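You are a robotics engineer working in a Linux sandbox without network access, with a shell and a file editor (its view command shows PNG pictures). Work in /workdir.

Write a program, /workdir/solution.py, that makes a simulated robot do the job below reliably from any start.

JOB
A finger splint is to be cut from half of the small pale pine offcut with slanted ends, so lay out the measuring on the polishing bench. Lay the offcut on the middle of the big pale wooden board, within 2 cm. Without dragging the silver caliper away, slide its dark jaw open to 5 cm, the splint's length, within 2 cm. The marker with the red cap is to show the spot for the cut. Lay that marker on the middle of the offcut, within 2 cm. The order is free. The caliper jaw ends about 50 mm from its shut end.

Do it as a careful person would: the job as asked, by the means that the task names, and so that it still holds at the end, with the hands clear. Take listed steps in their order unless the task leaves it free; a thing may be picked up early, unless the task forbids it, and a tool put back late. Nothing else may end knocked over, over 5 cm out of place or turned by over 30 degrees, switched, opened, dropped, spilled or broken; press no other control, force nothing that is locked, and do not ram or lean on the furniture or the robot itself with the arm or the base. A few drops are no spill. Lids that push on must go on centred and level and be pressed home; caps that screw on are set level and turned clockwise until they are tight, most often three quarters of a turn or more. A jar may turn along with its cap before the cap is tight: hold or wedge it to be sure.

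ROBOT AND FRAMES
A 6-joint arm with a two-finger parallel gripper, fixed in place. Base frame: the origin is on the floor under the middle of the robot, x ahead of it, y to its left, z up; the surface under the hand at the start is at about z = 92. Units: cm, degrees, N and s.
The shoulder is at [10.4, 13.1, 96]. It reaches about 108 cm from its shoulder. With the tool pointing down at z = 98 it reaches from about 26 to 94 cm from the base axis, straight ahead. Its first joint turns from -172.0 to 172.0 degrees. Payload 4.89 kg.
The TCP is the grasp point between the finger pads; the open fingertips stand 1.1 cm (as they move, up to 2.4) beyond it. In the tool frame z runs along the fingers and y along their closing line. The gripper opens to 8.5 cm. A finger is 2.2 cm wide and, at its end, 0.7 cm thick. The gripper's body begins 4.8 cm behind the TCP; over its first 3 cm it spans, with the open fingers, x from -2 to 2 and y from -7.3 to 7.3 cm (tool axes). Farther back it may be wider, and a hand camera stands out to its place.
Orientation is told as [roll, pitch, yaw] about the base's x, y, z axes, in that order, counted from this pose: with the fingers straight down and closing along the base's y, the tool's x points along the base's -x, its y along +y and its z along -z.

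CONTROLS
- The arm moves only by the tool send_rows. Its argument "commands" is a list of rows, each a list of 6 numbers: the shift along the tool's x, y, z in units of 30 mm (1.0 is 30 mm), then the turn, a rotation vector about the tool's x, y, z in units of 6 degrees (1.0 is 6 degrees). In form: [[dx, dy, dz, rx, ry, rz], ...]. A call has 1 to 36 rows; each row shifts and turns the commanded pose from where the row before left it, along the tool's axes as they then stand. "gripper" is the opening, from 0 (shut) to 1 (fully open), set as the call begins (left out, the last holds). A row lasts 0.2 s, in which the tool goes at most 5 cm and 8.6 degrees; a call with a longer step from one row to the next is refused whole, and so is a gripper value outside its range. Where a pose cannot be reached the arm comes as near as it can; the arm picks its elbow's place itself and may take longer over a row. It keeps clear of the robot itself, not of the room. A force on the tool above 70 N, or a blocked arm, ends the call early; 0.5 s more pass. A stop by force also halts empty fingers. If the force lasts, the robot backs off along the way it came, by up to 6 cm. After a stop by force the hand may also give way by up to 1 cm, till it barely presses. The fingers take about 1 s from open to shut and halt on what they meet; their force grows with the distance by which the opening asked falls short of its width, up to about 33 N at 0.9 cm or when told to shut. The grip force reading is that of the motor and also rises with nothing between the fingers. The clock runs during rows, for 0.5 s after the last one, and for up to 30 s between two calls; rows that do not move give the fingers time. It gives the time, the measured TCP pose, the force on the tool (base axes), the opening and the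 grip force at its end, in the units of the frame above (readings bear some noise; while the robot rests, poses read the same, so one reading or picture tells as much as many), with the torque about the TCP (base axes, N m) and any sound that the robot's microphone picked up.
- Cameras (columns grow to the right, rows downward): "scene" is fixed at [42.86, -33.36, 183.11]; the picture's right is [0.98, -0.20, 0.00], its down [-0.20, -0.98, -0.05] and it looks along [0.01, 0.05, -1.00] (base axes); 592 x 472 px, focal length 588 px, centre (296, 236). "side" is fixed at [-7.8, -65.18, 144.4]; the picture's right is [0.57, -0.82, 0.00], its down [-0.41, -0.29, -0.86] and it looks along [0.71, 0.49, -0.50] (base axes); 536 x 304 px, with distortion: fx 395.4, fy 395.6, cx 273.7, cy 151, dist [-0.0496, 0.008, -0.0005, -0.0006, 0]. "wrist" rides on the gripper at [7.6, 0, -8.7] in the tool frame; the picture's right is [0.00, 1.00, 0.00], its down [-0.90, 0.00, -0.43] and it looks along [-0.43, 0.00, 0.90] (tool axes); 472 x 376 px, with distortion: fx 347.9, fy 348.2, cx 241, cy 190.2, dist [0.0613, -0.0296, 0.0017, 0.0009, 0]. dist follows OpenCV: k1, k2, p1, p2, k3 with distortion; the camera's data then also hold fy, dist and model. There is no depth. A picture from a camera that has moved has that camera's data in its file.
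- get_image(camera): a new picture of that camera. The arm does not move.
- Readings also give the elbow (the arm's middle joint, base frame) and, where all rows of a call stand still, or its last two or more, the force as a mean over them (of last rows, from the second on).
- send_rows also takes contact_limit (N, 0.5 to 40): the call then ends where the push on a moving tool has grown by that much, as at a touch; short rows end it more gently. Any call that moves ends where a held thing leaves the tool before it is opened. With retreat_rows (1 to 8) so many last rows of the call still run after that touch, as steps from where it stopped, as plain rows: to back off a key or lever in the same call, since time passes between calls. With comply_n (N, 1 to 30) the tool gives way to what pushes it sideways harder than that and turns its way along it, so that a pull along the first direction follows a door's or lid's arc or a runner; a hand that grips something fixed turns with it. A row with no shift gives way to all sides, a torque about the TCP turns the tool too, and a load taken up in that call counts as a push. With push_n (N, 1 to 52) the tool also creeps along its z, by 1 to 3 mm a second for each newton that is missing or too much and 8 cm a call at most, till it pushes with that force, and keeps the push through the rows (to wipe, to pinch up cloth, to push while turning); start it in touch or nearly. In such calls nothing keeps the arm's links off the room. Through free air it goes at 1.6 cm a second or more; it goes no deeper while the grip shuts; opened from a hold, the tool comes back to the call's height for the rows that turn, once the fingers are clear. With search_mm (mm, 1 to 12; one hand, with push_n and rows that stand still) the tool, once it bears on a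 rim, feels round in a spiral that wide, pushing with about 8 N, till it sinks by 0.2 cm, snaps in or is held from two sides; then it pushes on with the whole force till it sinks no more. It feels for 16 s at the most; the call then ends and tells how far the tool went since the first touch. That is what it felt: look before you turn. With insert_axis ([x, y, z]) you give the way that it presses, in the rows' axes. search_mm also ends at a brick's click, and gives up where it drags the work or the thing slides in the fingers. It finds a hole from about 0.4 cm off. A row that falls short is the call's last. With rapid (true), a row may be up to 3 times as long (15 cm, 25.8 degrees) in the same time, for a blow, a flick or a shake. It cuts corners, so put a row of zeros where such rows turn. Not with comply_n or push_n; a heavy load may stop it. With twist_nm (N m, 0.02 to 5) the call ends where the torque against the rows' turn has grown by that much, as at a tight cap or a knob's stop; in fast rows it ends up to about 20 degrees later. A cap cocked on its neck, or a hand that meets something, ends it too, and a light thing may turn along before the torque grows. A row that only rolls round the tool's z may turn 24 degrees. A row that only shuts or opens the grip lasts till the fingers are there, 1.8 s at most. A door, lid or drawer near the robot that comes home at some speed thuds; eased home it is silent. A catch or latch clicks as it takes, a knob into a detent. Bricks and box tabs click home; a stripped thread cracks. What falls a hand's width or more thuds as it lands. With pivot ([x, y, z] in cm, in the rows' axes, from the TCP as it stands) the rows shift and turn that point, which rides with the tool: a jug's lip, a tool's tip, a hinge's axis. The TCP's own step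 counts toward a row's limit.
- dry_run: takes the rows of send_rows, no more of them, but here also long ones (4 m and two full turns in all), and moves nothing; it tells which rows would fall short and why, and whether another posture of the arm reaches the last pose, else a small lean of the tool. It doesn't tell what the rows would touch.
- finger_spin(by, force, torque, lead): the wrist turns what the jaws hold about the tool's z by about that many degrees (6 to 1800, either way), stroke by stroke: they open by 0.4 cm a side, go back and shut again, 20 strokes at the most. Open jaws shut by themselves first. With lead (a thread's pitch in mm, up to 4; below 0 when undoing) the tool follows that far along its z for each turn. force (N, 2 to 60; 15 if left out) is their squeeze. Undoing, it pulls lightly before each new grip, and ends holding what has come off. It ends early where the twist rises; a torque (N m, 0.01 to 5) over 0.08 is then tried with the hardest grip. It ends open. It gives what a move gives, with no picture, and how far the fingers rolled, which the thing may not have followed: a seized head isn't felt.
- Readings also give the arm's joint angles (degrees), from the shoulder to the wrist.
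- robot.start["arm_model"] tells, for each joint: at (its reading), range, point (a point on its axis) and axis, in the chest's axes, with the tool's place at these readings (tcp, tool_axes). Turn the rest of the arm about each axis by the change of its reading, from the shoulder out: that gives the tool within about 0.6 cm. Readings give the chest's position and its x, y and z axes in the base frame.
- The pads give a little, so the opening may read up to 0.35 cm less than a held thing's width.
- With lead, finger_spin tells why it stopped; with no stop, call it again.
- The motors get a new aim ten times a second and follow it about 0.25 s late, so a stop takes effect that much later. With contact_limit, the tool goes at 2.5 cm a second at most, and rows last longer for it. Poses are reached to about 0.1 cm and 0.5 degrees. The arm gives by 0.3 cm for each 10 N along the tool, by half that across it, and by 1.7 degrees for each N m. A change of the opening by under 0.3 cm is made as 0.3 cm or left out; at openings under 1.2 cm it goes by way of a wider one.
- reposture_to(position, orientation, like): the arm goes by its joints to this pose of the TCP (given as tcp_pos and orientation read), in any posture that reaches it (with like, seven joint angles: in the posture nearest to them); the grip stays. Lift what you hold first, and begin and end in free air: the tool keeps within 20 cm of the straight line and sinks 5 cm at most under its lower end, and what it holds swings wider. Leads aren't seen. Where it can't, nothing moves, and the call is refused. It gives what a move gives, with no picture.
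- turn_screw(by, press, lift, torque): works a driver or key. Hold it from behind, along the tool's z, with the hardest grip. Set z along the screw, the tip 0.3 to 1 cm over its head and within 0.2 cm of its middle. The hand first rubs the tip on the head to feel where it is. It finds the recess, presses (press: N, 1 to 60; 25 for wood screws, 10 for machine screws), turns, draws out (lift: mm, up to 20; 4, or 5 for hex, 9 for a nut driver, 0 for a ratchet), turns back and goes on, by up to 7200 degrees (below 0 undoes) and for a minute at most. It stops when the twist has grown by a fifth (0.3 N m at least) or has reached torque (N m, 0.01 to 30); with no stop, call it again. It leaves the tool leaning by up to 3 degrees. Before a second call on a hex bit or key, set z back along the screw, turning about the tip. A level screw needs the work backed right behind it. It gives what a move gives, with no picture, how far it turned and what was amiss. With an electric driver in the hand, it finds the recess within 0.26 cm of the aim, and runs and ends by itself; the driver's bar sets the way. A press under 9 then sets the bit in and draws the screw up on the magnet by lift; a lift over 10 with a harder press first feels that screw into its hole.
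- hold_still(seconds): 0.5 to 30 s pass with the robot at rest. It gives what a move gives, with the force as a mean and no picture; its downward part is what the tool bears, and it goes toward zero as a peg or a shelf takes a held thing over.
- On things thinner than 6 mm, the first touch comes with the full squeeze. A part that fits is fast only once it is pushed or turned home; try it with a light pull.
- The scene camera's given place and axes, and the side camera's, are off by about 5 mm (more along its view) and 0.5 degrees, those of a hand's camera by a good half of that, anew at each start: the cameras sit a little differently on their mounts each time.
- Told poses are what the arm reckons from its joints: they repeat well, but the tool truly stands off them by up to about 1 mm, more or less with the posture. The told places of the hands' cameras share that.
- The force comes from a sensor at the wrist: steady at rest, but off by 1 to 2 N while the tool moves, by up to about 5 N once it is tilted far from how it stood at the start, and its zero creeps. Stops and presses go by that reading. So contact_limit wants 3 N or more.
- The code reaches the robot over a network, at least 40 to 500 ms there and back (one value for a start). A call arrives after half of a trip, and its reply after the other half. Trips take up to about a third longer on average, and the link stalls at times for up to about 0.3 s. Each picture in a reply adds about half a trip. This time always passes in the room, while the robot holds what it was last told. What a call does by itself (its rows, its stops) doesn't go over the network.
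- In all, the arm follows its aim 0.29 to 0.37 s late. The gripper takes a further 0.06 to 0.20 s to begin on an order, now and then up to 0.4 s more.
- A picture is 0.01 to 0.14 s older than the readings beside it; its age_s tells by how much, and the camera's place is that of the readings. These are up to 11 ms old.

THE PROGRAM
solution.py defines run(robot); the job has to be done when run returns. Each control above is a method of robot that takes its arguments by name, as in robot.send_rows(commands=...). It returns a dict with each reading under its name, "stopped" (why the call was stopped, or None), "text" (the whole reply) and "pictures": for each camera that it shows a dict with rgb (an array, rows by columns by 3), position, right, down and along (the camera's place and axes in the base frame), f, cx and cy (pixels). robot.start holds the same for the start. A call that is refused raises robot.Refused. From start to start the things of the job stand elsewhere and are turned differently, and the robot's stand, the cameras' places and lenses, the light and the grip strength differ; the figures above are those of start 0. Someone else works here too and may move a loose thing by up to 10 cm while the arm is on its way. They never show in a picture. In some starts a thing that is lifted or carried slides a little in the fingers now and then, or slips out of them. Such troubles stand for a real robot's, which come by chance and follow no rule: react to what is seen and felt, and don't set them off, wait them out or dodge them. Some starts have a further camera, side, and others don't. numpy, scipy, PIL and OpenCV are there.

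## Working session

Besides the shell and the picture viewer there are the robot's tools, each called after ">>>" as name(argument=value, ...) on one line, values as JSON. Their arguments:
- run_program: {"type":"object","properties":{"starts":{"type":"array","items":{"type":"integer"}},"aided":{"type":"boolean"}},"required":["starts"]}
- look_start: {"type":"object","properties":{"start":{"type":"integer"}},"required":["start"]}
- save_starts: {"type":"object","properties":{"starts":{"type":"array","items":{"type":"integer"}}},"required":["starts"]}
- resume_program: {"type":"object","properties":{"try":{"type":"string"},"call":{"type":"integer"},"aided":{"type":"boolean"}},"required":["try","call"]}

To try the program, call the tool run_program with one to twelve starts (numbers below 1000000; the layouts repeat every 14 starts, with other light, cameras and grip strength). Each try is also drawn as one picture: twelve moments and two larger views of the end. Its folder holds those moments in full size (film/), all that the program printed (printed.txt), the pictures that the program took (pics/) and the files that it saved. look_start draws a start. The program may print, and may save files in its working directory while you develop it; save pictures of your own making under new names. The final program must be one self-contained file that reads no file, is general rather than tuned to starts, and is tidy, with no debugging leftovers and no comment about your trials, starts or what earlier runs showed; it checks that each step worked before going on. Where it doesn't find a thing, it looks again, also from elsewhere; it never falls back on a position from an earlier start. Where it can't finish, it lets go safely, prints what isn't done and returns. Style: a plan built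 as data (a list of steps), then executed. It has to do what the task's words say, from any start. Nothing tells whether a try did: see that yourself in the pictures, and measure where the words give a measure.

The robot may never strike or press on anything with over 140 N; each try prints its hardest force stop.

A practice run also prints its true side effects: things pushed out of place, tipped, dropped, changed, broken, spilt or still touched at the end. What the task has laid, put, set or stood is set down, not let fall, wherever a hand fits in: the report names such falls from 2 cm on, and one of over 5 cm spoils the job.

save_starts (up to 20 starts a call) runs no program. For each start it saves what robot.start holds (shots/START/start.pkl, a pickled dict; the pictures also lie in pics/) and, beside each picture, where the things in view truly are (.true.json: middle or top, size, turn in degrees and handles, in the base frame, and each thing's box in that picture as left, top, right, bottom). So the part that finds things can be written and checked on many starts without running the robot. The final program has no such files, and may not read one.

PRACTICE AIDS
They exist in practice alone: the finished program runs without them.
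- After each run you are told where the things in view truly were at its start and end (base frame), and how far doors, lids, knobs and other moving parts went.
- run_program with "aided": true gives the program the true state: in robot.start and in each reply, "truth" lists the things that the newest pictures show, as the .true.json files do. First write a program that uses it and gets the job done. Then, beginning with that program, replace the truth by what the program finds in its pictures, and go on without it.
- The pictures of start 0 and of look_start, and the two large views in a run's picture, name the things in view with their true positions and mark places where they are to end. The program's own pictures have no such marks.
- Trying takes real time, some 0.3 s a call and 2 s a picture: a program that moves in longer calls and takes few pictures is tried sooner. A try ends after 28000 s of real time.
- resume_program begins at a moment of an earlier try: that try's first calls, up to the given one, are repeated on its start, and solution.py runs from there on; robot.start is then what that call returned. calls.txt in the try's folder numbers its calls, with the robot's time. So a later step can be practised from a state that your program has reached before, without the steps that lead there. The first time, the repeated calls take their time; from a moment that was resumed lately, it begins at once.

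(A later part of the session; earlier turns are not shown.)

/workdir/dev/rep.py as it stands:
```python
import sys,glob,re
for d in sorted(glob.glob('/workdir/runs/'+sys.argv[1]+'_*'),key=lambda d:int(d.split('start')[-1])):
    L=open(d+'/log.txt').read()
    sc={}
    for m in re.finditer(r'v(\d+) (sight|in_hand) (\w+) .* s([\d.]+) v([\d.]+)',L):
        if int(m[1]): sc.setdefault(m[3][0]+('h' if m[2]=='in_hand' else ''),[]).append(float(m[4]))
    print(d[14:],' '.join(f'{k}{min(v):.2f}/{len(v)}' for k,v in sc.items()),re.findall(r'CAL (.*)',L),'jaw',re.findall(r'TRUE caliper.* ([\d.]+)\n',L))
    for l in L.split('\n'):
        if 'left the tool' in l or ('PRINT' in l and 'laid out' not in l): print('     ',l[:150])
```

>>> run_program(starts=[28,29,30,31,32,33,34,35,36,37,38,39], aided=true)

```text
start 28: the program ran to its end; ended at 149 s after 95 calls; force stops 0; side effects: none; picture: runs/022_start28/film.png
truly, at the start (base frame, cm): split pine offcut middle [49.0, -20.8, 92.9], turned -90.0 degrees; bare maple board middle [55.0, -32.0, 92.9], turned 180.0 degrees; caliper jaw middle [57.7, -52.1, 93.0], slid to -0.0 (shut 0.0, open 13.0); marker middle [49.2, -44.7, 92.8], turned 177.0 degrees; rotary tool cord middle [60.2, 14.4, 118.5]; sanding drum middle [46.8, 1.0, 92.7], turned 148.0 degrees; rotary tool switch middle [57.2, 14.0, 97.6], slid to 0.0 (shut 0.0, open 1.4); wood block middle [51.0, -6.0, 92.6], turned 180.0 degrees; felt bob middle [48.8, -12.8, 93.1], turned 75.0 degrees; rotary tool middle [56.3, 14.0, 94.6], turned 180.0 degrees; sanding drum middle [61.0, -1.2, 92.7], turned -94.0 degrees; pin punch middle [63.0, -3.9, 92.4], turned -153.0 degrees; grinding point middle [67.9, 0.2, 92.4], turned 144.0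 degrees; hex nut middle [65.4, -8.5, 92.4], turned 106.0 degrees; felt polishing bob middle [69.7, 14.0, 94.6], turned to -0.0 degrees (shut 0.0, open 360.0); polishing compound bar middle [67.0, -20.0, 95.9], turned 175.0 degrees
truly, at the end (base frame, cm): split pine offcut middle [55.1, -32.1, 94.7], turned -90.0 degrees; bare maple board middle [55.0, -32.0, 92.9], turned 180.0 degrees; caliper jaw middle [52.7, -52.1, 93.0], slid to 5.09 (shut 0.0, open 13.0); marker middle [55.2, -32.2, 96.4], turned 180.0 degrees; slide caliper middle [51.1, -53.7, 92.2], turned -180.0 degrees; sanding drum middle [59.6, -60.5, 92.7], turned 2.0 degrees; felt bob middle [46.9, -64.0, 93.1], turned -94.0 degrees; hex nut middle [47.6, -67.9, 92.4], turned 59.0 degrees; marker middle [66.6, -41.8, 92.8], turned -168.0 degrees; grinding point middle [70.9, -54.5, 92.4], turned 161.0 degrees; polishing compound bar middle [70.2, -59.0, 93.3], turned -179.0 degrees; rag middle [62.7, -68.2, 93.3], its own corners [[69.5, -72.4, 93.4], [62.6, -72.2, 92.1], [59.7, -74.7, 92.1], [53.6, -63.0, 92.1]], 47% lying open; sanding drum middle [74.0, -51.5, 92.7], turned 152.0 degrees; grinding point middle [75.6, -56.7, 92.4], turned 113.0 degrees; ball bearing middle [46.1, -76.5, 92.5], turned 7.0 degrees; polishing compound bar middle [84.0, -57.0, 119.9], turned -100.0 degrees
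truly, parts that move: caliper jaw slides from 0 (shut) to 130 (open) mm: -0 at the start, -0 to 50.9 on the way, 50.9 at the end; rotary tool switch slides from 0 (shut) to 14 (open) mm: 0 at the start, 0 to 0 on the way, 0 at the end; felt polishing bob turns from 0 (shut) to 360 (open) degrees: -0 at the start, -0 to -0 on the way, -0 at the end
To lay the marker on the middle of the offcut: the marker is no longer where it was.
To lay the marker on the middle of the offcut: a finger met something beside the marker.
The measuring is laid out.

start 29: the program ran to its end; ended at 131 s after 67 calls; force stops 0; side effects: none; picture: runs/022_start29/film.png
truly, at the start (base frame, cm): split pine offcut middle [49.0, -25.8, 92.9], turned -90.0 degrees; bare maple board middle [55.0, -37.0, 92.9], turned 180.0 degrees; caliper jaw middle [57.7, -57.1, 93.0], slid to -0.0 (shut 0.0, open 13.0); marker middle [52.4, -51.1, 92.8], turned 177.0 degrees; felt bob middle [48.8, -17.8, 93.1], turned 75.0 degrees; polishing compound bar middle [67.0, -25.0, 95.9], turned 175.0 degrees; wood block middle [51.0, -11.0, 92.6], turned 180.0 degrees; polishing compound bar middle [67.0, -25.0, 93.3], turned -175.0 degrees; hex nut middle [65.4, -13.5, 92.4], turned 106.0 degrees; marker middle [70.1, -20.5, 92.8], turned -167.0 degrees; sanding drum middle [61.0, -6.2, 92.7], turned -94.0 degrees; pin punch middle [63.0, -8.9, 92.4], turned -153.0 degrees; hand file middle [65.5, -17.8, 93.0], turned -168.0 degrees; sanding drum middle [46.8, -4.0, 92.7], turned 148.0 degrees; felt bob middle [75.2, -22.7, 93.1], turned -79.0 degrees; grinding point middle [67.9, -4.8, 92.4], turned 144.0 degrees
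truly, at the end (base frame, cm): split pine offcut middle [54.9, -37.8, 94.7], turned -91.0 degrees; bare maple board middle [55.0, -37.1, 92.9], turned 180.0 degrees; caliper jaw middle [52.8, -57.1, 93.0], slid to 4.84 (shut 0.0, open 13.0); marker middle [55.1, -37.8, 96.4], turned 179.0 degrees; slide caliper middle [51.0, -58.7, 92.2], turned 180.0 degrees; sanding drum middle [59.6, -65.5, 92.7], turned 2.0 degrees; felt bob middle [46.9, -69.0, 93.1], turned -94.0 degrees; hex nut middle [47.6, -72.9, 92.4], turned 59.0 degrees; marker middle [66.6, -46.8, 92.8], turned -168.0 degrees; grinding point middle [70.9, -59.5, 92.4], turned 161.0 degrees; polishing compound bar middle [70.2, -64.0, 93.3], turned -179.0 degrees; rag middle [62.7, -73.2, 93.3], its own corners [[69.5, -77.4, 93.4], [62.6, -77.2, 92.1], [59.7, -79.7, 92.1], [53.6, -68.0, 92.1]], 47% lying open; sanding drum middle [74.0, -56.5, 92.7], turned 152.0 degrees; grinding point middle [75.6, -61.7, 92.4], turned 113.0 degrees; ball bearing middle [46.1, -81.5, 92.5], turned 7.0 degrees; polishing compound bar middle [84.0, -62.0, 119.9], turned -100.0 degrees
truly, parts that move: caliper jaw slides from 0 (shut) to 130 (open) mm: -0 at the start, -0 to 48.4 on the way, 48.4 at the end
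The measuring is laid out.

start 30: the program ran to its end; ended at 137 s after 76 calls; force stops 0; side effects: none; picture: runs/022_start30/film.png
truly, at the start (base frame, cm): split pine offcut middle [49.0, -20.8, 92.9], turned -90.0 degrees; bare maple board middle [55.0, -32.0, 92.9], turned 180.0 degrees; caliper jaw middle [57.7, -52.1, 93.0], slid to -0.0 (shut 0.0, open 13.0); marker middle [48.4, -44.6, 92.8], turned 177.0 degrees; polishing compound bar middle [67.0, -20.0, 95.9], turned 175.0 degrees; felt bob middle [48.8, -12.7, 93.1], turned 75.0 degrees; polishing compound bar middle [67.0, -20.0, 93.3], turned -175.0 degrees; wood block middle [51.0, -6.0, 92.6], turned 180.0 degrees; marker middle [70.1, -15.4, 92.8], turned -167.0 degrees; hex nut middle [65.4, -8.5, 92.4], turned 106.0 degrees; sanding drum middle [61.0, -1.2, 92.7], turned -94.0 degrees; hand file middle [65.5, -12.7, 93.0], turned -168.0 degrees; pin punch middle [63.0, -3.9, 92.4], turned -153.0 degrees; felt bob middle [75.2, -17.7, 93.1], turned -79.0 degrees; sanding drum middle [46.8, 1.0, 92.7], turned 148.0 degrees; grinding point middle [76.7, -26.7, 92.4], turned 142.0 degrees
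truly, at the end (base frame, cm): split pine offcut middle [54.9, -31.8, 94.7], turned -90.0 degrees; bare maple board middle [55.0, -32.0, 92.9], turned 180.0 degrees; caliper jaw middle [52.7, -52.1, 93.0], slid to 5.01 (shut 0.0, open 13.0); marker middle [54.9, -32.1, 96.4], turned 179.0 degrees; slide caliper middle [51.0, -53.7, 92.2], turned 180.0 degrees; sanding drum middle [59.6, -60.5, 92.7], turned 2.0 degrees; felt bob middle [46.9, -64.0, 93.1], turned -94.0 degrees; hex nut middle [47.7, -67.8, 92.4], turned 59.0 degrees; marker middle [66.6, -41.8, 92.8], turned -168.0 degrees; grinding point middle [70.9, -54.5, 92.4], turned 161.0 degrees; polishing compound bar middle [70.2, -58.9, 93.3], turned -179.0 degrees; rag middle [62.7, -68.1, 93.3], its own corners [[69.6, -72.3, 93.4], [62.6, -72.2, 92.1], [59.8, -74.7, 92.1], [53.6, -62.9, 92.1]], 47% lying open; sanding drum middle [74.1, -51.4, 92.7], turned 152.0 degrees; ball bearing middle [46.2, -76.5, 92.5], turned 7.0 degrees; polishing compound bar middle [84.0, -57.0, 119.9], turned -100.0 degrees; polishing compound bar middle [67.0, -20.0, 95.9], turned 175.0 degrees
truly, parts that move: caliper jaw slides from 0 (shut) to 130 (open) mm: -0 at the start, -0 to 51.1 on the way, 50.1 at the end
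To lay the marker on the middle of the offcut: the marker is no longer where it was.
The measuring is laid out.

start 31: the program ran to its end; ended at 108 s after 66 calls; force stops 0; side effects: none; picture: runs/022_start31/film.png
truly, at the start (base frame, cm): split pine offcut middle [44.0, -25.8, 92.9], turned -90.0 degrees; bare maple board middle [50.0, -37.0, 92.9], turned 180.0 degrees; caliper jaw middle [52.7, -57.1, 93.0], slid to -0.0 (shut 0.0, open 13.0); marker middle [45.5, -48.4, 92.8], turned 177.0 degrees; polishing compound bar middle [62.0, -25.0, 95.9], turned 175.0 degrees; felt bob middle [43.8, -17.7, 93.1], turned 75.0 degrees; marker middle [61.6, -46.8, 92.8], turned -168.0 degrees; slide caliper middle [46.0, -58.7, 92.2], turned 180.0 degrees; polishing compound bar middle [62.0, -25.0, 93.3], turned -175.0 degrees; wood block middle [46.0, -11.0, 92.6], turned 180.0 degrees; marker middle [65.1, -20.4, 92.8], turned -167.0 degrees; grinding point middle [71.7, -31.7, 92.4], turned 142.0 degrees; hex nut middle [60.4, -13.5, 92.4], turned 106.0 degrees; felt bob middle [70.2, -22.7, 93.1], turned -79.0 degrees; hand file middle [60.5, -17.7, 93.0], turned -168.0 degrees; sanding drum middle [69.1, -56.4, 92.7], turned 152.0 degrees
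truly, at the end (base frame, cm): split pine offcut middle [50.0, -37.0, 94.7], turned -91.0 degrees; bare maple board middle [50.0, -37.0, 92.9], turned 180.0 degrees; caliper jaw middle [47.7, -57.1, 93.0], slid to 5.1 (shut 0.0, open 13.0); marker middle [50.1, -36.9, 96.4], turned 179.0 degrees; slide caliper middle [46.1, -58.7, 92.2], turned -180.0 degrees; sanding drum middle [54.6, -65.5, 92.7], turned 2.0 degrees; felt bob middle [41.9, -69.0, 93.1], turned -94.0 degrees; marker middle [61.6, -46.8, 92.8], turned -168.0 degrees; hex nut middle [42.7, -72.8, 92.4], turned 59.0 degrees; grinding point middle [65.9, -59.5, 92.4], turned 161.0 degrees; polishing compound bar middle [65.2, -63.9, 93.3], turned -179.0 degrees; rag middle [57.7, -73.1, 93.3], its own corners [[64.6, -77.3, 93.4], [57.6, -77.2, 92.1], [54.8, -79.7, 92.1], [48.6, -67.9, 92.1]], 47% lying open; sanding drum middle [69.1, -56.4, 92.7], turned 152.0 degrees; grinding point middle [70.6, -61.7, 92.4], turned 113.0 degrees; ball bearing middle [41.2, -81.5, 92.5], turned 7.0 degrees; polishing compound bar middle [79.0, -62.0, 119.9], turned -100.0 degrees
truly, parts that move: caliper jaw slides from 0 (shut) to 130 (open) mm: -0 at the start, -0 to 51 on the way, 51 at the end
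The measuring is laid out.

start 32: the program ran to its end; ended at 141 s after 76 calls; force stops 0; side effects: none; picture: runs/022_start32/film.png
truly, at the start (base frame, cm): split pine offcut middle [49.0, -25.8, 92.9], turned -90.0 degrees; bare maple board middle [55.0, -37.0, 92.9], turned 180.0 degrees; caliper jaw middle [57.7, -57.1, 93.0], slid to -0.0 (shut 0.0, open 13.0); marker middle [50.3, -51.3, 92.8], turned 177.0 degrees; rotary tool cord middle [60.2, 9.5, 118.5]; wood block middle [51.0, -11.0, 92.6], turned 180.0 degrees; felt bob middle [48.8, -17.7, 93.1], turned 75.0 degrees; sanding drum middle [46.8, -4.0, 92.7], turned 148.0 degrees; sanding drum middle [61.0, -6.2, 92.7], turned -94.0 degrees; rotary tool switch middle [57.1, 9.0, 97.6], slid to 0.0 (shut 0.0, open 1.4); pin punch middle [63.0, -8.9, 92.4], turned -153.0 degrees; hex nut middle [65.4, -13.5, 92.4], turned 106.0 degrees; rotary tool middle [56.2, 9.0, 94.6], turned -180.0 degrees; grinding point middle [67.9, -4.7, 92.4], turned 144.0 degrees; polishing compound bar middle [67.0, -25.0, 95.9], turned 175.0 degrees; hand file middle [65.5, -17.7, 93.0], turned -168.0 degrees
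truly, at the end (base frame, cm): split pine offcut middle [55.0, -36.9, 94.7], turned -90.0 degrees; bare maple board middle [55.0, -37.0, 92.9], turned 180.0 degrees; caliper jaw middle [52.7, -57.2, 93.0], slid to 5.0 (shut 0.0, open 13.0); marker middle [55.0, -36.8, 96.4], turned 180.0 degrees; slide caliper middle [51.1, -58.8, 92.2], turned -179.0 degrees; sanding drum middle [59.6, -65.5, 92.7], turned 2.0 degrees; felt bob middle [46.9, -69.0, 93.1], turned -94.0 degrees; marker middle [66.6, -46.8, 92.8], turned -168.0 degrees; hex nut middle [47.7, -72.8, 92.4], turned 59.0 degrees; grinding point middle [70.9, -59.5, 92.4], turned 161.0 degrees; polishing compound bar middle [70.2, -63.9, 93.3], turned -179.0 degrees; rag middle [62.7, -73.1, 93.3], its own corners [[69.6, -77.3, 93.4], [62.6, -77.2, 92.1], [59.8, -79.7, 92.1], [53.6, -67.9, 92.1]], 47% lying open; sanding drum middle [74.1, -56.4, 92.7], turned 152.0 degrees; grinding point middle [75.6, -61.7, 92.4], turned 113.0 degrees; ball bearing middle [46.2, -81.5, 92.5], turned 7.0 degrees; polishing compound bar middle [84.0, -62.0, 119.9], turned -100.0 degrees
truly, parts that move: caliper jaw slides from 0 (shut) to 130 (open) mm: -0 at the start, -0 to 50 on the way, 50 at the end; rotary tool switch slides from 0 (shut) to 14 (open) mm: 0 at the start, 0 to 0 on the way, 0 at the end
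To lay the marker on the middle of the offcut: the marker is no longer where it was.
The measuring is laid out.

start 33: the program ran to its end; ended at 133 s after 76 calls; force stops 0; side effects: none; picture: runs/022_start33/film.png
truly, at the start (base frame, cm): split pine offcut middle [49.0, -15.8, 92.9], turned -90.0 degrees; bare maple board middle [55.0, -27.0, 92.9], turned 180.0 degrees; caliper jaw middle [57.7, -47.1, 93.0], slid to -0.0 (shut 0.0, open 13.0); marker middle [48.3, -38.5, 92.8], turned 177.0 degrees; rotary tool cord middle [60.2, 19.5, 118.5]; wood block middle [51.0, -1.0, 92.6], turned 180.0 degrees; sanding drum middle [46.8, 6.0, 92.7], turned 148.0 degrees; felt bob middle [48.8, -7.7, 93.1], turned 75.0 degrees; rotary tool switch middle [57.1, 19.0, 97.6], slid to 0.0 (shut 0.0, open 1.4); sanding drum middle [61.0, 3.8, 92.7], turned -94.0 degrees; rotary tool middle [56.2, 19.0, 94.6], turned -180.0 degrees; pin punch middle [63.0, 1.1, 92.4], turned -153.0 degrees; hex nut middle [65.4, -3.5, 92.4], turned 106.0 degrees; grinding point middle [67.9, 5.3, 92.4], turned 144.0 degrees; polishing compound bar middle [67.0, -15.0, 95.9], turned 175.0 degrees; felt polishing bob middle [69.7, 19.0, 94.6], turned to -0.0 degrees (shut 0.0, open 360.0)
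truly, at the end (base frame, cm): split pine offcut middle [54.8, -26.9, 94.7], turned -91.0 degrees; bare maple board middle [55.0, -27.0, 92.9], turned -180.0 degrees; caliper jaw middle [52.7, -47.1, 93.0], slid to 4.97 (shut 0.0, open 13.0); marker middle [54.8, -27.0, 96.4], turned 180.0 degrees; slide caliper middle [51.0, -48.7, 92.2], turned 180.0 degrees; sanding drum middle [59.6, -55.5, 92.7], turned 2.0 degrees; felt bob middle [46.9, -59.0, 93.1], turned -94.0 degrees; hex nut middle [47.7, -62.8, 92.4], turned 59.0 degrees; marker middle [66.6, -36.8, 92.8], turned -168.0 degrees; grinding point middle [70.9, -49.5, 92.4], turned 161.0 degrees; polishing compound bar middle [70.2, -53.9, 93.3], turned -179.0 degrees; rag middle [62.7, -63.1, 93.3], its own corners [[69.6, -67.3, 93.4], [62.6, -67.2, 92.1], [59.8, -69.7, 92.1], [53.6, -57.9, 92.1]], 47% lying open; sanding drum middle [74.1, -46.4, 92.7], turned 152.0 degrees; grinding point middle [75.6, -51.7, 92.4], turned 113.0 degrees; ball bearing middle [46.2, -71.5, 92.5], turned 7.0 degrees; polishing compound bar middle [84.0, -52.0, 119.9], turned -100.0 degrees
truly, parts that move: caliper jaw slides from 0 (shut) to 130 (open) mm: -0 at the start, -0 to 49.9 on the way, 49.7 at the end; rotary tool switch slides from 0 (shut) to 14 (open) mm: 0 at the start, 0 to 0 on the way, 0 at the end; felt polishing bob turns from 0 (shut) to 360 (open) degrees: -0 at the start, -0 to -0 on the way, -0 at the end
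To lay the marker on the middle of the offcut: the marker is no longer where it was.
The measuring is laid out.

start 34: the program ran to its end; ended at 108 s after 66 calls; force stops 0; side effects: none; picture: runs/022_start34/film.png
truly, at the start (base frame, cm): split pine offcut middle [49.0, -20.8, 92.9], turned -90.0 degrees; bare maple board middle [55.0, -32.0, 92.9], turned 180.0 degrees; caliper jaw middle [57.7, -52.1, 93.0], slid to -0.0 (shut 0.0, open 13.0); marker middle [48.2, -44.9, 92.8], turned 177.0 degrees; felt bob middle [46.9, -64.0, 93.1], turned -94.0 degrees; slide caliper middle [51.0, -53.7, 92.2], turned 180.0 degrees
truly, at the end (base frame, cm): split pine offcut middle [55.1, -31.9, 94.7], turned -90.0 degrees; bare maple board middle [55.0, -32.0, 92.9], turned 180.0 degrees; caliper jaw middle [52.8, -52.1, 93.0], slid to 4.88 (shut 0.0, open 13.0); marker middle [55.4, -32.1, 96.4], turned 179.0 degrees; slide caliper middle [51.0, -53.7, 92.2], turned 180.0 degrees; sanding drum middle [59.6, -60.5, 92.7], turned 2.0 degrees; felt bob middle [46.9, -64.0, 93.1], turned -94.0 degrees; marker middle [66.6, -41.8, 92.8], turned -168.0 degrees; hex nut middle [47.7, -67.8, 92.4], turned 59.0 degrees; grinding point middle [70.9, -54.5, 92.4], turned 161.0 degrees; polishing compound bar middle [70.2, -58.9, 93.3], turned -179.0 degrees; rag middle [62.7, -68.1, 93.3], its own corners [[69.6, -72.3, 93.4], [62.6, -72.2, 92.1], [59.8, -74.7, 92.1], [53.6, -62.9, 92.1]], 47% lying open; sanding drum middle [74.1, -51.4, 92.7], turned 152.0 degrees; grinding point middle [75.6, -56.7, 92.4], turned 113.0 degrees; ball bearing middle [46.2, -76.5, 92.5], turned 7.0 degrees; screwdriver middle [79.2, -37.3, 93.6],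 turned 179.0 degrees
truly, parts that move: caliper jaw slides from 0 (shut) to 130 (open) mm: -0 at the start, -0 to 48.8 on the way, 48.8 at the end
The measuring is laid out.

start 35: the program ran to its end; ended at 118 s after 66 calls; force stops 0; side effects: none; picture: runs/022_start35/film.png
truly, at the start (base frame, cm): split pine offcut middle [49.0, -20.8, 92.9], turned -90.0 degrees; bare maple board middle [55.0, -32.0, 92.9], turned 180.0 degrees; caliper jaw middle [57.7, -52.1, 93.0], slid to -0.0 (shut 0.0, open 13.0); marker middle [49.9, -45.0, 92.8], turned 177.0 degrees; rotary tool cord middle [60.2, 14.5, 118.5]; sanding drum middle [61.0, -1.2, 92.7], turned -94.0 degrees; pin punch middle [63.0, -3.9, 92.4], turned -153.0 degrees; hex nut middle [65.4, -8.5, 92.4], turned 106.0 degrees; wood block middle [51.0, -6.0, 92.6], turned 180.0 degrees; grinding point middle [67.9, 0.3, 92.4], turned 144.0 degrees; felt bob middle [48.8, -12.7, 93.1], turned 75.0 degrees; rotary tool switch middle [57.1, 14.0, 97.6], slid to 0.0 (shut 0.0, open 1.4); polishing compound bar middle [67.0, -20.0, 95.9], turned 175.0 degrees; hand file middle [65.5, -12.7, 93.0], turned -168.0 degrees; sanding drum middle [46.8, 1.0, 92.7], turned 148.0 degrees; marker middle [70.1, -15.4, 92.8], turned -167.0 degrees
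truly, at the end (base frame, cm): split pine offcut middle [55.1, -31.7, 94.7], turned -91.0 degrees; bare maple board middle [55.0, -32.1, 92.9], turned -180.0 degrees; caliper jaw middle [52.7, -52.1, 93.0], slid to 5.04 (shut 0.0, open 13.0); marker middle [55.0, -31.8, 96.4], turned 178.0 degrees; slide caliper middle [51.1, -53.7, 92.2], turned -180.0 degrees; sanding drum middle [59.6, -60.5, 92.7], turned 2.0 degrees; felt bob middle [46.9, -64.0, 93.1], turned -94.0 degrees; hex nut middle [47.7, -67.8, 92.4], turned 59.0 degrees; marker middle [66.6, -41.8, 92.8], turned -168.0 degrees; grinding point middle [70.9, -54.5, 92.4], turned 161.0 degrees; polishing compound bar middle [70.2, -58.9, 93.3], turned -179.0 degrees; rag middle [62.7, -68.1, 93.3], its own corners [[69.6, -72.3, 93.4], [62.6, -72.2, 92.1], [59.8, -74.7, 92.1], [53.6, -62.9, 92.1]], 47% lying open; sanding drum middle [74.1, -51.4, 92.7], turned 152.0 degrees; grinding point middle [75.6, -56.7, 92.4], turned 113.0 degrees; ball bearing middle [46.2, -76.5, 92.5], turned 7.0 degrees; polishing compound bar middle [84.0, -57.0, 119.9], turned -100.0 degrees
truly, parts that move: caliper jaw slides from 0 (shut) to 130 (open) mm: -0 at the start, -0 to 50.4 on the way, 50.4 at the end; rotary tool switch slides from 0 (shut) to 14 (open) mm: 0 at the start, 0 to 0 on the way, 0 at the end
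The measuring is laid out.

start 36: the program ran to its end; ended at 120 s after 66 calls; force stops 0; side effects: none; picture: runs/022_start36/film.png
truly, at the start (base frame, cm): split pine offcut middle [49.0, -25.8, 92.9], turned -90.0 degrees; bare maple board middle [55.0, -37.0, 92.9], turned 180.0 degrees; caliper jaw middle [57.7, -57.1, 93.0], slid to -0.0 (shut 0.0, open 13.0); marker middle [50.9, -49.1, 92.8], turned 177.0 degrees; slide caliper middle [51.0, -58.7, 92.2], turned 180.0 degrees; felt bob middle [46.9, -69.0, 93.1], turned -94.0 degrees; hex nut middle [47.7, -72.8, 92.4], turned 59.0 degrees; ball bearing middle [46.2, -81.5, 92.5], turned 7.0 degrees
truly, at the end (base frame, cm): split pine offcut middle [55.1, -37.0, 94.7], turned -90.0 degrees; bare maple board middle [55.0, -37.0, 92.9], turned 180.0 degrees; caliper jaw middle [53.0, -57.1, 93.0], slid to 4.75 (shut 0.0, open 13.0); marker middle [55.0, -37.0, 96.4], turned -180.0 degrees; slide caliper middle [51.0, -58.7, 92.2], turned -180.0 degrees; sanding drum middle [59.6, -65.5, 92.7], turned 2.0 degrees; felt bob middle [46.9, -69.0, 93.1], turned -94.0 degrees; marker middle [66.6, -46.8, 92.8], turned -168.0 degrees; hex nut middle [47.7, -72.8, 92.4], turned 59.0 degrees; grinding point middle [70.9, -59.5, 92.4], turned 161.0 degrees; polishing compound bar middle [70.2, -63.9, 93.3], turned -179.0 degrees; rag middle [62.7, -73.1, 93.3], its own corners [[69.6, -77.3, 93.4], [62.6, -77.2, 92.1], [59.8, -79.7, 92.1], [53.6, -67.9, 92.1]], 47% lying open; sanding drum middle [74.1, -56.4, 92.7], turned 152.0 degrees; grinding point middle [75.6, -61.7, 92.4], turned 113.0 degrees; ball bearing middle [46.2, -81.5, 92.5], turned 7.0 degrees; polishing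 compound bar middle [84.0, -62.0, 119.9], turned -100.0 degrees
truly, parts that move: caliper jaw slides from 0 (shut) to 130 (open) mm: -0 at the start, -0 to 49.5 on the way, 47.5 at the end
The measuring is laid out.

start 37: the program ran to its end; ended at 115 s after 76 calls; force stops 0; side effects: none; picture: runs/022_start37/film.png
truly, at the start (base frame, cm): split pine offcut middle [49.0, -15.8, 92.9], turned -90.0 degrees; bare maple board middle [55.0, -27.0, 92.9], turned 180.0 degrees; caliper jaw middle [57.7, -47.1, 93.0], slid to -0.0 (shut 0.0, open 13.0); marker middle [48.5, -40.5, 92.8], turned 177.0 degrees; slide caliper middle [51.0, -48.7, 92.2], turned 180.0 degrees; marker middle [66.6, -36.8, 92.8], turned -168.0 degrees; polishing compound bar middle [67.0, -15.0, 95.9], turned 175.0 degrees; sanding drum middle [59.6, -55.5, 92.7], turned 2.0 degrees; polishing compound bar middle [67.0, -15.0, 93.3], turned -175.0 degrees; felt bob middle [48.8, -7.7, 93.1], turned 75.0 degrees; felt bob middle [46.9, -59.0, 93.1], turned -94.0 degrees; grinding point middle [70.9, -49.5, 92.4], turned 161.0 degrees; sanding drum middle [74.1, -46.4, 92.7], turned 152.0 degrees; hex nut middle [47.7, -62.8, 92.4], turned 59.0 degrees; polishing compound bar middle [70.2, -53.9, 93.3], turned -179.0 degrees; grinding point middle [76.7, -21.7, 92.4], turned 142.0 degrees
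truly, at the end (base frame, cm): split pine offcut middle [55.2, -27.0, 94.7], turned -91.0 degrees; bare maple board middle [55.0, -27.0, 92.9], turned 180.0 degrees; caliper jaw middle [52.7, -47.1, 93.0], slid to 5.03 (shut 0.0, open 13.0); marker middle [55.2, -26.9, 96.4], turned 179.0 degrees; slide caliper middle [51.1, -48.7, 92.2], turned -180.0 degrees; sanding drum middle [59.6, -55.5, 92.7], turned 2.0 degrees; felt bob middle [46.9, -59.0, 93.1], turned -94.0 degrees; marker middle [66.6, -36.8, 92.8], turned -168.0 degrees; hex nut middle [47.7, -62.8, 92.4], turned 59.0 degrees; grinding point middle [70.9, -49.5, 92.4], turned 161.0 degrees; polishing compound bar middle [70.2, -53.9, 93.3], turned -179.0 degrees; rag middle [62.7, -63.1, 93.3], its own corners [[69.6, -67.3, 93.4], [62.6, -67.2, 92.1], [59.8, -69.7, 92.1], [53.6, -57.9, 92.1]], 47% lying open; sanding drum middle [74.1, -46.4, 92.7], turned 152.0 degrees; grinding point middle [75.6, -51.7, 92.4], turned 113.0 degrees; ball bearing middle [46.2, -71.5, 92.5], turned 7.0 degrees; polishing compound bar middle [84.0, -52.0, 119.9], turned -100.0 degrees
truly, parts that move: caliper jaw slides from 0 (shut) to 130 (open) mm: -0 at the start, -0 to 50.3 on the way, 50.3 at the end
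To lay the offcut on the middle of the board: the offcut is no longer where it was.
The measuring is laid out.

start 38: the program ran to its end; ended at 107 s after 66 calls; force stops 0; side effects: none; picture: runs/022_start38/film.png
truly, at the start (base frame, cm): split pine offcut middle [49.0, -25.8, 92.9], turned -90.0 degrees; bare maple board middle [55.0, -37.0, 92.9], turned 180.0 degrees; caliper jaw middle [57.7, -57.1, 93.0], slid to -0.0 (shut 0.0, open 13.0); marker middle [50.4, -49.9, 92.8], turned 177.0 degrees; slide caliper middle [51.0, -58.7, 92.2], turned 180.0 degrees; felt bob middle [48.8, -17.7, 93.1], turned 75.0 degrees; marker middle [66.6, -46.8, 92.8], turned -168.0 degrees; polishing compound bar middle [67.0, -25.0, 95.9], turned 175.0 degrees; polishing compound bar middle [67.0, -25.0, 93.3], turned -175.0 degrees; felt bob middle [46.9, -69.0, 93.1], turned -94.0 degrees; wood block middle [51.0, -11.0, 92.6], turned 180.0 degrees; sanding drum middle [59.6, -65.5, 92.7], turned 2.0 degrees; hex nut middle [47.7, -72.8, 92.4], turned 59.0 degrees; marker middle [70.1, -20.4, 92.8], turned -167.0 degrees
truly, at the end (base frame, cm): split pine offcut middle [55.1, -37.3, 94.7], turned -92.0 degrees; bare maple board middle [55.0, -37.0, 92.9], turned 180.0 degrees; caliper jaw middle [52.8, -57.1, 93.0], slid to 5.0 (shut 0.0, open 13.0); marker middle [55.2, -37.3, 96.4], turned 178.0 degrees; slide caliper middle [51.1, -58.7, 92.2], turned -180.0 degrees; sanding drum middle [59.6, -65.5, 92.7], turned 2.0 degrees; felt bob middle [46.9, -69.0, 93.1], turned -94.0 degrees; marker middle [66.6, -46.8, 92.8], turned -168.0 degrees; hex nut middle [47.7, -72.8, 92.4], turned 59.0 degrees; grinding point middle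 [70.9, -59.5, 92.4], turned 161.0 degrees; polishing compound bar middle [70.2, -63.9, 93.3], turned -179.0 degrees; rag middle [62.7, -73.1, 93.3], its own corners [[69.6, -77.3, 93.4], [62.6, -77.2, 92.1], [59.8, -79.7, 92.1], [53.6, -67.9, 92.1]], 47% lying open; sanding drum middle [74.1, -56.4, 92.7], turned 152.0 degrees; grinding point middle [75.6, -61.7, 92.4], turned 113.0 degrees; ball bearing middle [46.2, -81.5, 92.5], turned 7.0 degrees; polishing compound bar middle [84.0, -62.0, 119.9], turned -100.0 degrees
truly, parts that move: caliper jaw slides from 0 (shut) to 130 (open) mm: -0 at the start, -0 to 50 on the way, 50 at the end
The measuring is laid out.

start 39: the program ran to its end; ended at 105 s after 66 calls; force stops 0; side effects: none; picture: runs/022_start39/film.png
truly, at the start (base frame, cm): split pine offcut middle [44.0, -15.8, 92.9], turned -90.0 degrees; bare maple board middle [50.0, -27.0, 92.9], turned 180.0 degrees; caliper jaw middle [52.7, -47.1, 93.0], slid to -0.0 (shut 0.0, open 13.0); marker middle [46.3, -39.6, 92.8], turned 177.0 degrees; polishing compound bar middle [62.0, -15.0, 95.9], turned 175.0 degrees; polishing compound bar middle [62.0, -15.0, 93.3], turned -175.0 degrees; felt bob middle [43.8, -7.7, 93.1], turned 75.0 degrees; marker middle [65.1, -10.4, 92.8], turned -167.0 degrees; marker middle [61.6, -36.8, 92.8], turned -168.0 degrees; grinding point middle [71.7, -21.7, 92.4], turned 142.0 degrees; felt bob middle [70.2, -12.7, 93.1], turned -79.0 degrees; hex nut middle [60.4, -3.5, 92.4], turned 106.0 degrees; hand file middle [60.5, -7.7, 93.0], turned -168.0 degrees; wood block middle [46.0, -1.0, 92.6], turned 180.0 degrees; pin punch middle [58.0, 1.1, 92.4], turned -153.0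 degrees; sanding drum middle [56.0, 3.8, 92.7], turned -94.0 degrees
truly, at the end (base frame, cm): split pine offcut middle [50.0, -27.0, 94.7], turned -91.0 degrees; bare maple board middle [50.0, -27.0, 92.9], turned 180.0 degrees; caliper jaw middle [47.8, -47.1, 93.0], slid to 4.96 (shut 0.0, open 13.0); marker middle [50.1, -27.2, 96.4], turned 180.0 degrees; slide caliper middle [46.0, -48.7, 92.2], turned -180.0 degrees; sanding drum middle [54.6, -55.5, 92.7], turned 2.0 degrees; felt bob middle [41.9, -59.0, 93.1], turned -94.0 degrees; hex nut middle [42.7, -62.8, 92.4], turned 59.0 degrees; marker middle [61.6, -36.8, 92.8], turned -168.0 degrees; grinding point middle [65.9, -49.5, 92.4], turned 161.0 degrees; polishing compound bar middle [65.2, -53.9, 93.3], turned -179.0 degrees; rag middle [57.7, -63.1, 93.3], its own corners [[64.6, -67.3, 93.4], [57.6, -67.2, 92.1], [54.8, -69.7, 92.1], [48.6, -57.9, 92.1]], 47% lying open; sanding drum middle [69.1, -46.4, 92.7], turned 152.0 degrees; ball bearing middle [41.2, -71.5, 92.5], turned 7.0 degrees; polishing compound bar middle [79.0, -52.0, 119.9], turned -100.0 degrees; screwdriver middle [74.2, -32.3, 93.6], turned 179.0 degrees
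truly, parts that move: caliper jaw slides from 0 (shut) to 130 (open) mm: -0 at the start, -0 to 49.6 on the way, 49.6 at the end
The measuring is laid out.
```

```bash
cd /workdir/dev; python3 rep.py 022
```

```text
022_start28 b0.82/4 o0.73/9 oh0.72/2 m0.69/11 mh0.79/2 c0.78/4 ['[ 0.68 -0.23 -1.17]'] jaw ['5.09']
      PRINT To lay the marker on the middle of the offcut: the marker is no longer where it was.
      PRINT To lay the marker on the middle of the offcut: a finger met something beside the marker.
022_start29 b0.79/4 o0.60/7 oh0.74/2 m0.71/4 mh0.77/2 c0.76/4 ['[ 0.06 -0.16  0.09]'] jaw ['4.84']
022_start30 b0.79/4 o0.73/8 oh0.73/2 m0.52/7 mh0.76/2 c0.75/4 ['[ 0.29  0.15 -0.57]'] jaw ['5.01']
      PRINT To lay the marker on the middle of the offcut: the marker is no longer where it was.
022_start31 b0.78/4 o0.71/7 oh0.71/2 m0.77/4 mh0.79/2 c0.75/4 ['[-0.1   0.38 -0.09]'] jaw ['5.1']
022_start32 b0.81/4 o0.73/8 oh0.69/2 m0.78/7 mh0.78/2 c0.78/4 ['[ 0.02 -0.08  0.36]'] jaw ['5.0']
      PRINT To lay the marker on the middle of the offcut: the marker is no longer where it was.
022_start33 b0.78/4 o0.74/8 oh0.68/2 m0.65/7 mh0.79/2 c0.78/4 ['[-0.01  0.33  0.27]'] jaw ['4.97']
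      PRINT To lay the marker on the middle of the offcut: the marker is no longer where it was.
022_start34 b0.79/4 o0.69/7 oh0.74/2 m0.78/4 mh0.76/2 c0.75/4 ['[ 0.13 -0.17  0.09]'] jaw ['4.88']
022_start35 b0.83/4 o0.73/7 oh0.75/2 m0.80/4 mh0.78/2 c0.77/4 ['[0.18 0.04 0.27]'] jaw ['5.04']
022_start36 b0.78/4 o0.72/7 oh0.72/2 m0.80/4 mh0.77/2 c0.77/4 ['[-0.21  0.12  0.  ]'] jaw ['4.75']
022_start37 b0.79/5 o0.70/10 oh0.73/2 m0.75/4 mh0.78/2 c0.78/4 ['[ 0.24 -0.02 -0.09]'] jaw ['5.03']
      PRINT To lay the offcut on the middle of the board: the offcut is no longer where it was.
022_start38 b0.79/4 o0.75/7 oh0.73/2 m0.75/4 mh0.78/2 c0.78/4 ['[ 0.06  0.27 -0.19]'] jaw ['5.0']
022_start39 b0.79/4 o0.69/7 oh0.72/2 m0.71/4 mh0.77/2 c0.78/4 ['[0.07 0.09 0.09]'] jaw ['4.96']
```

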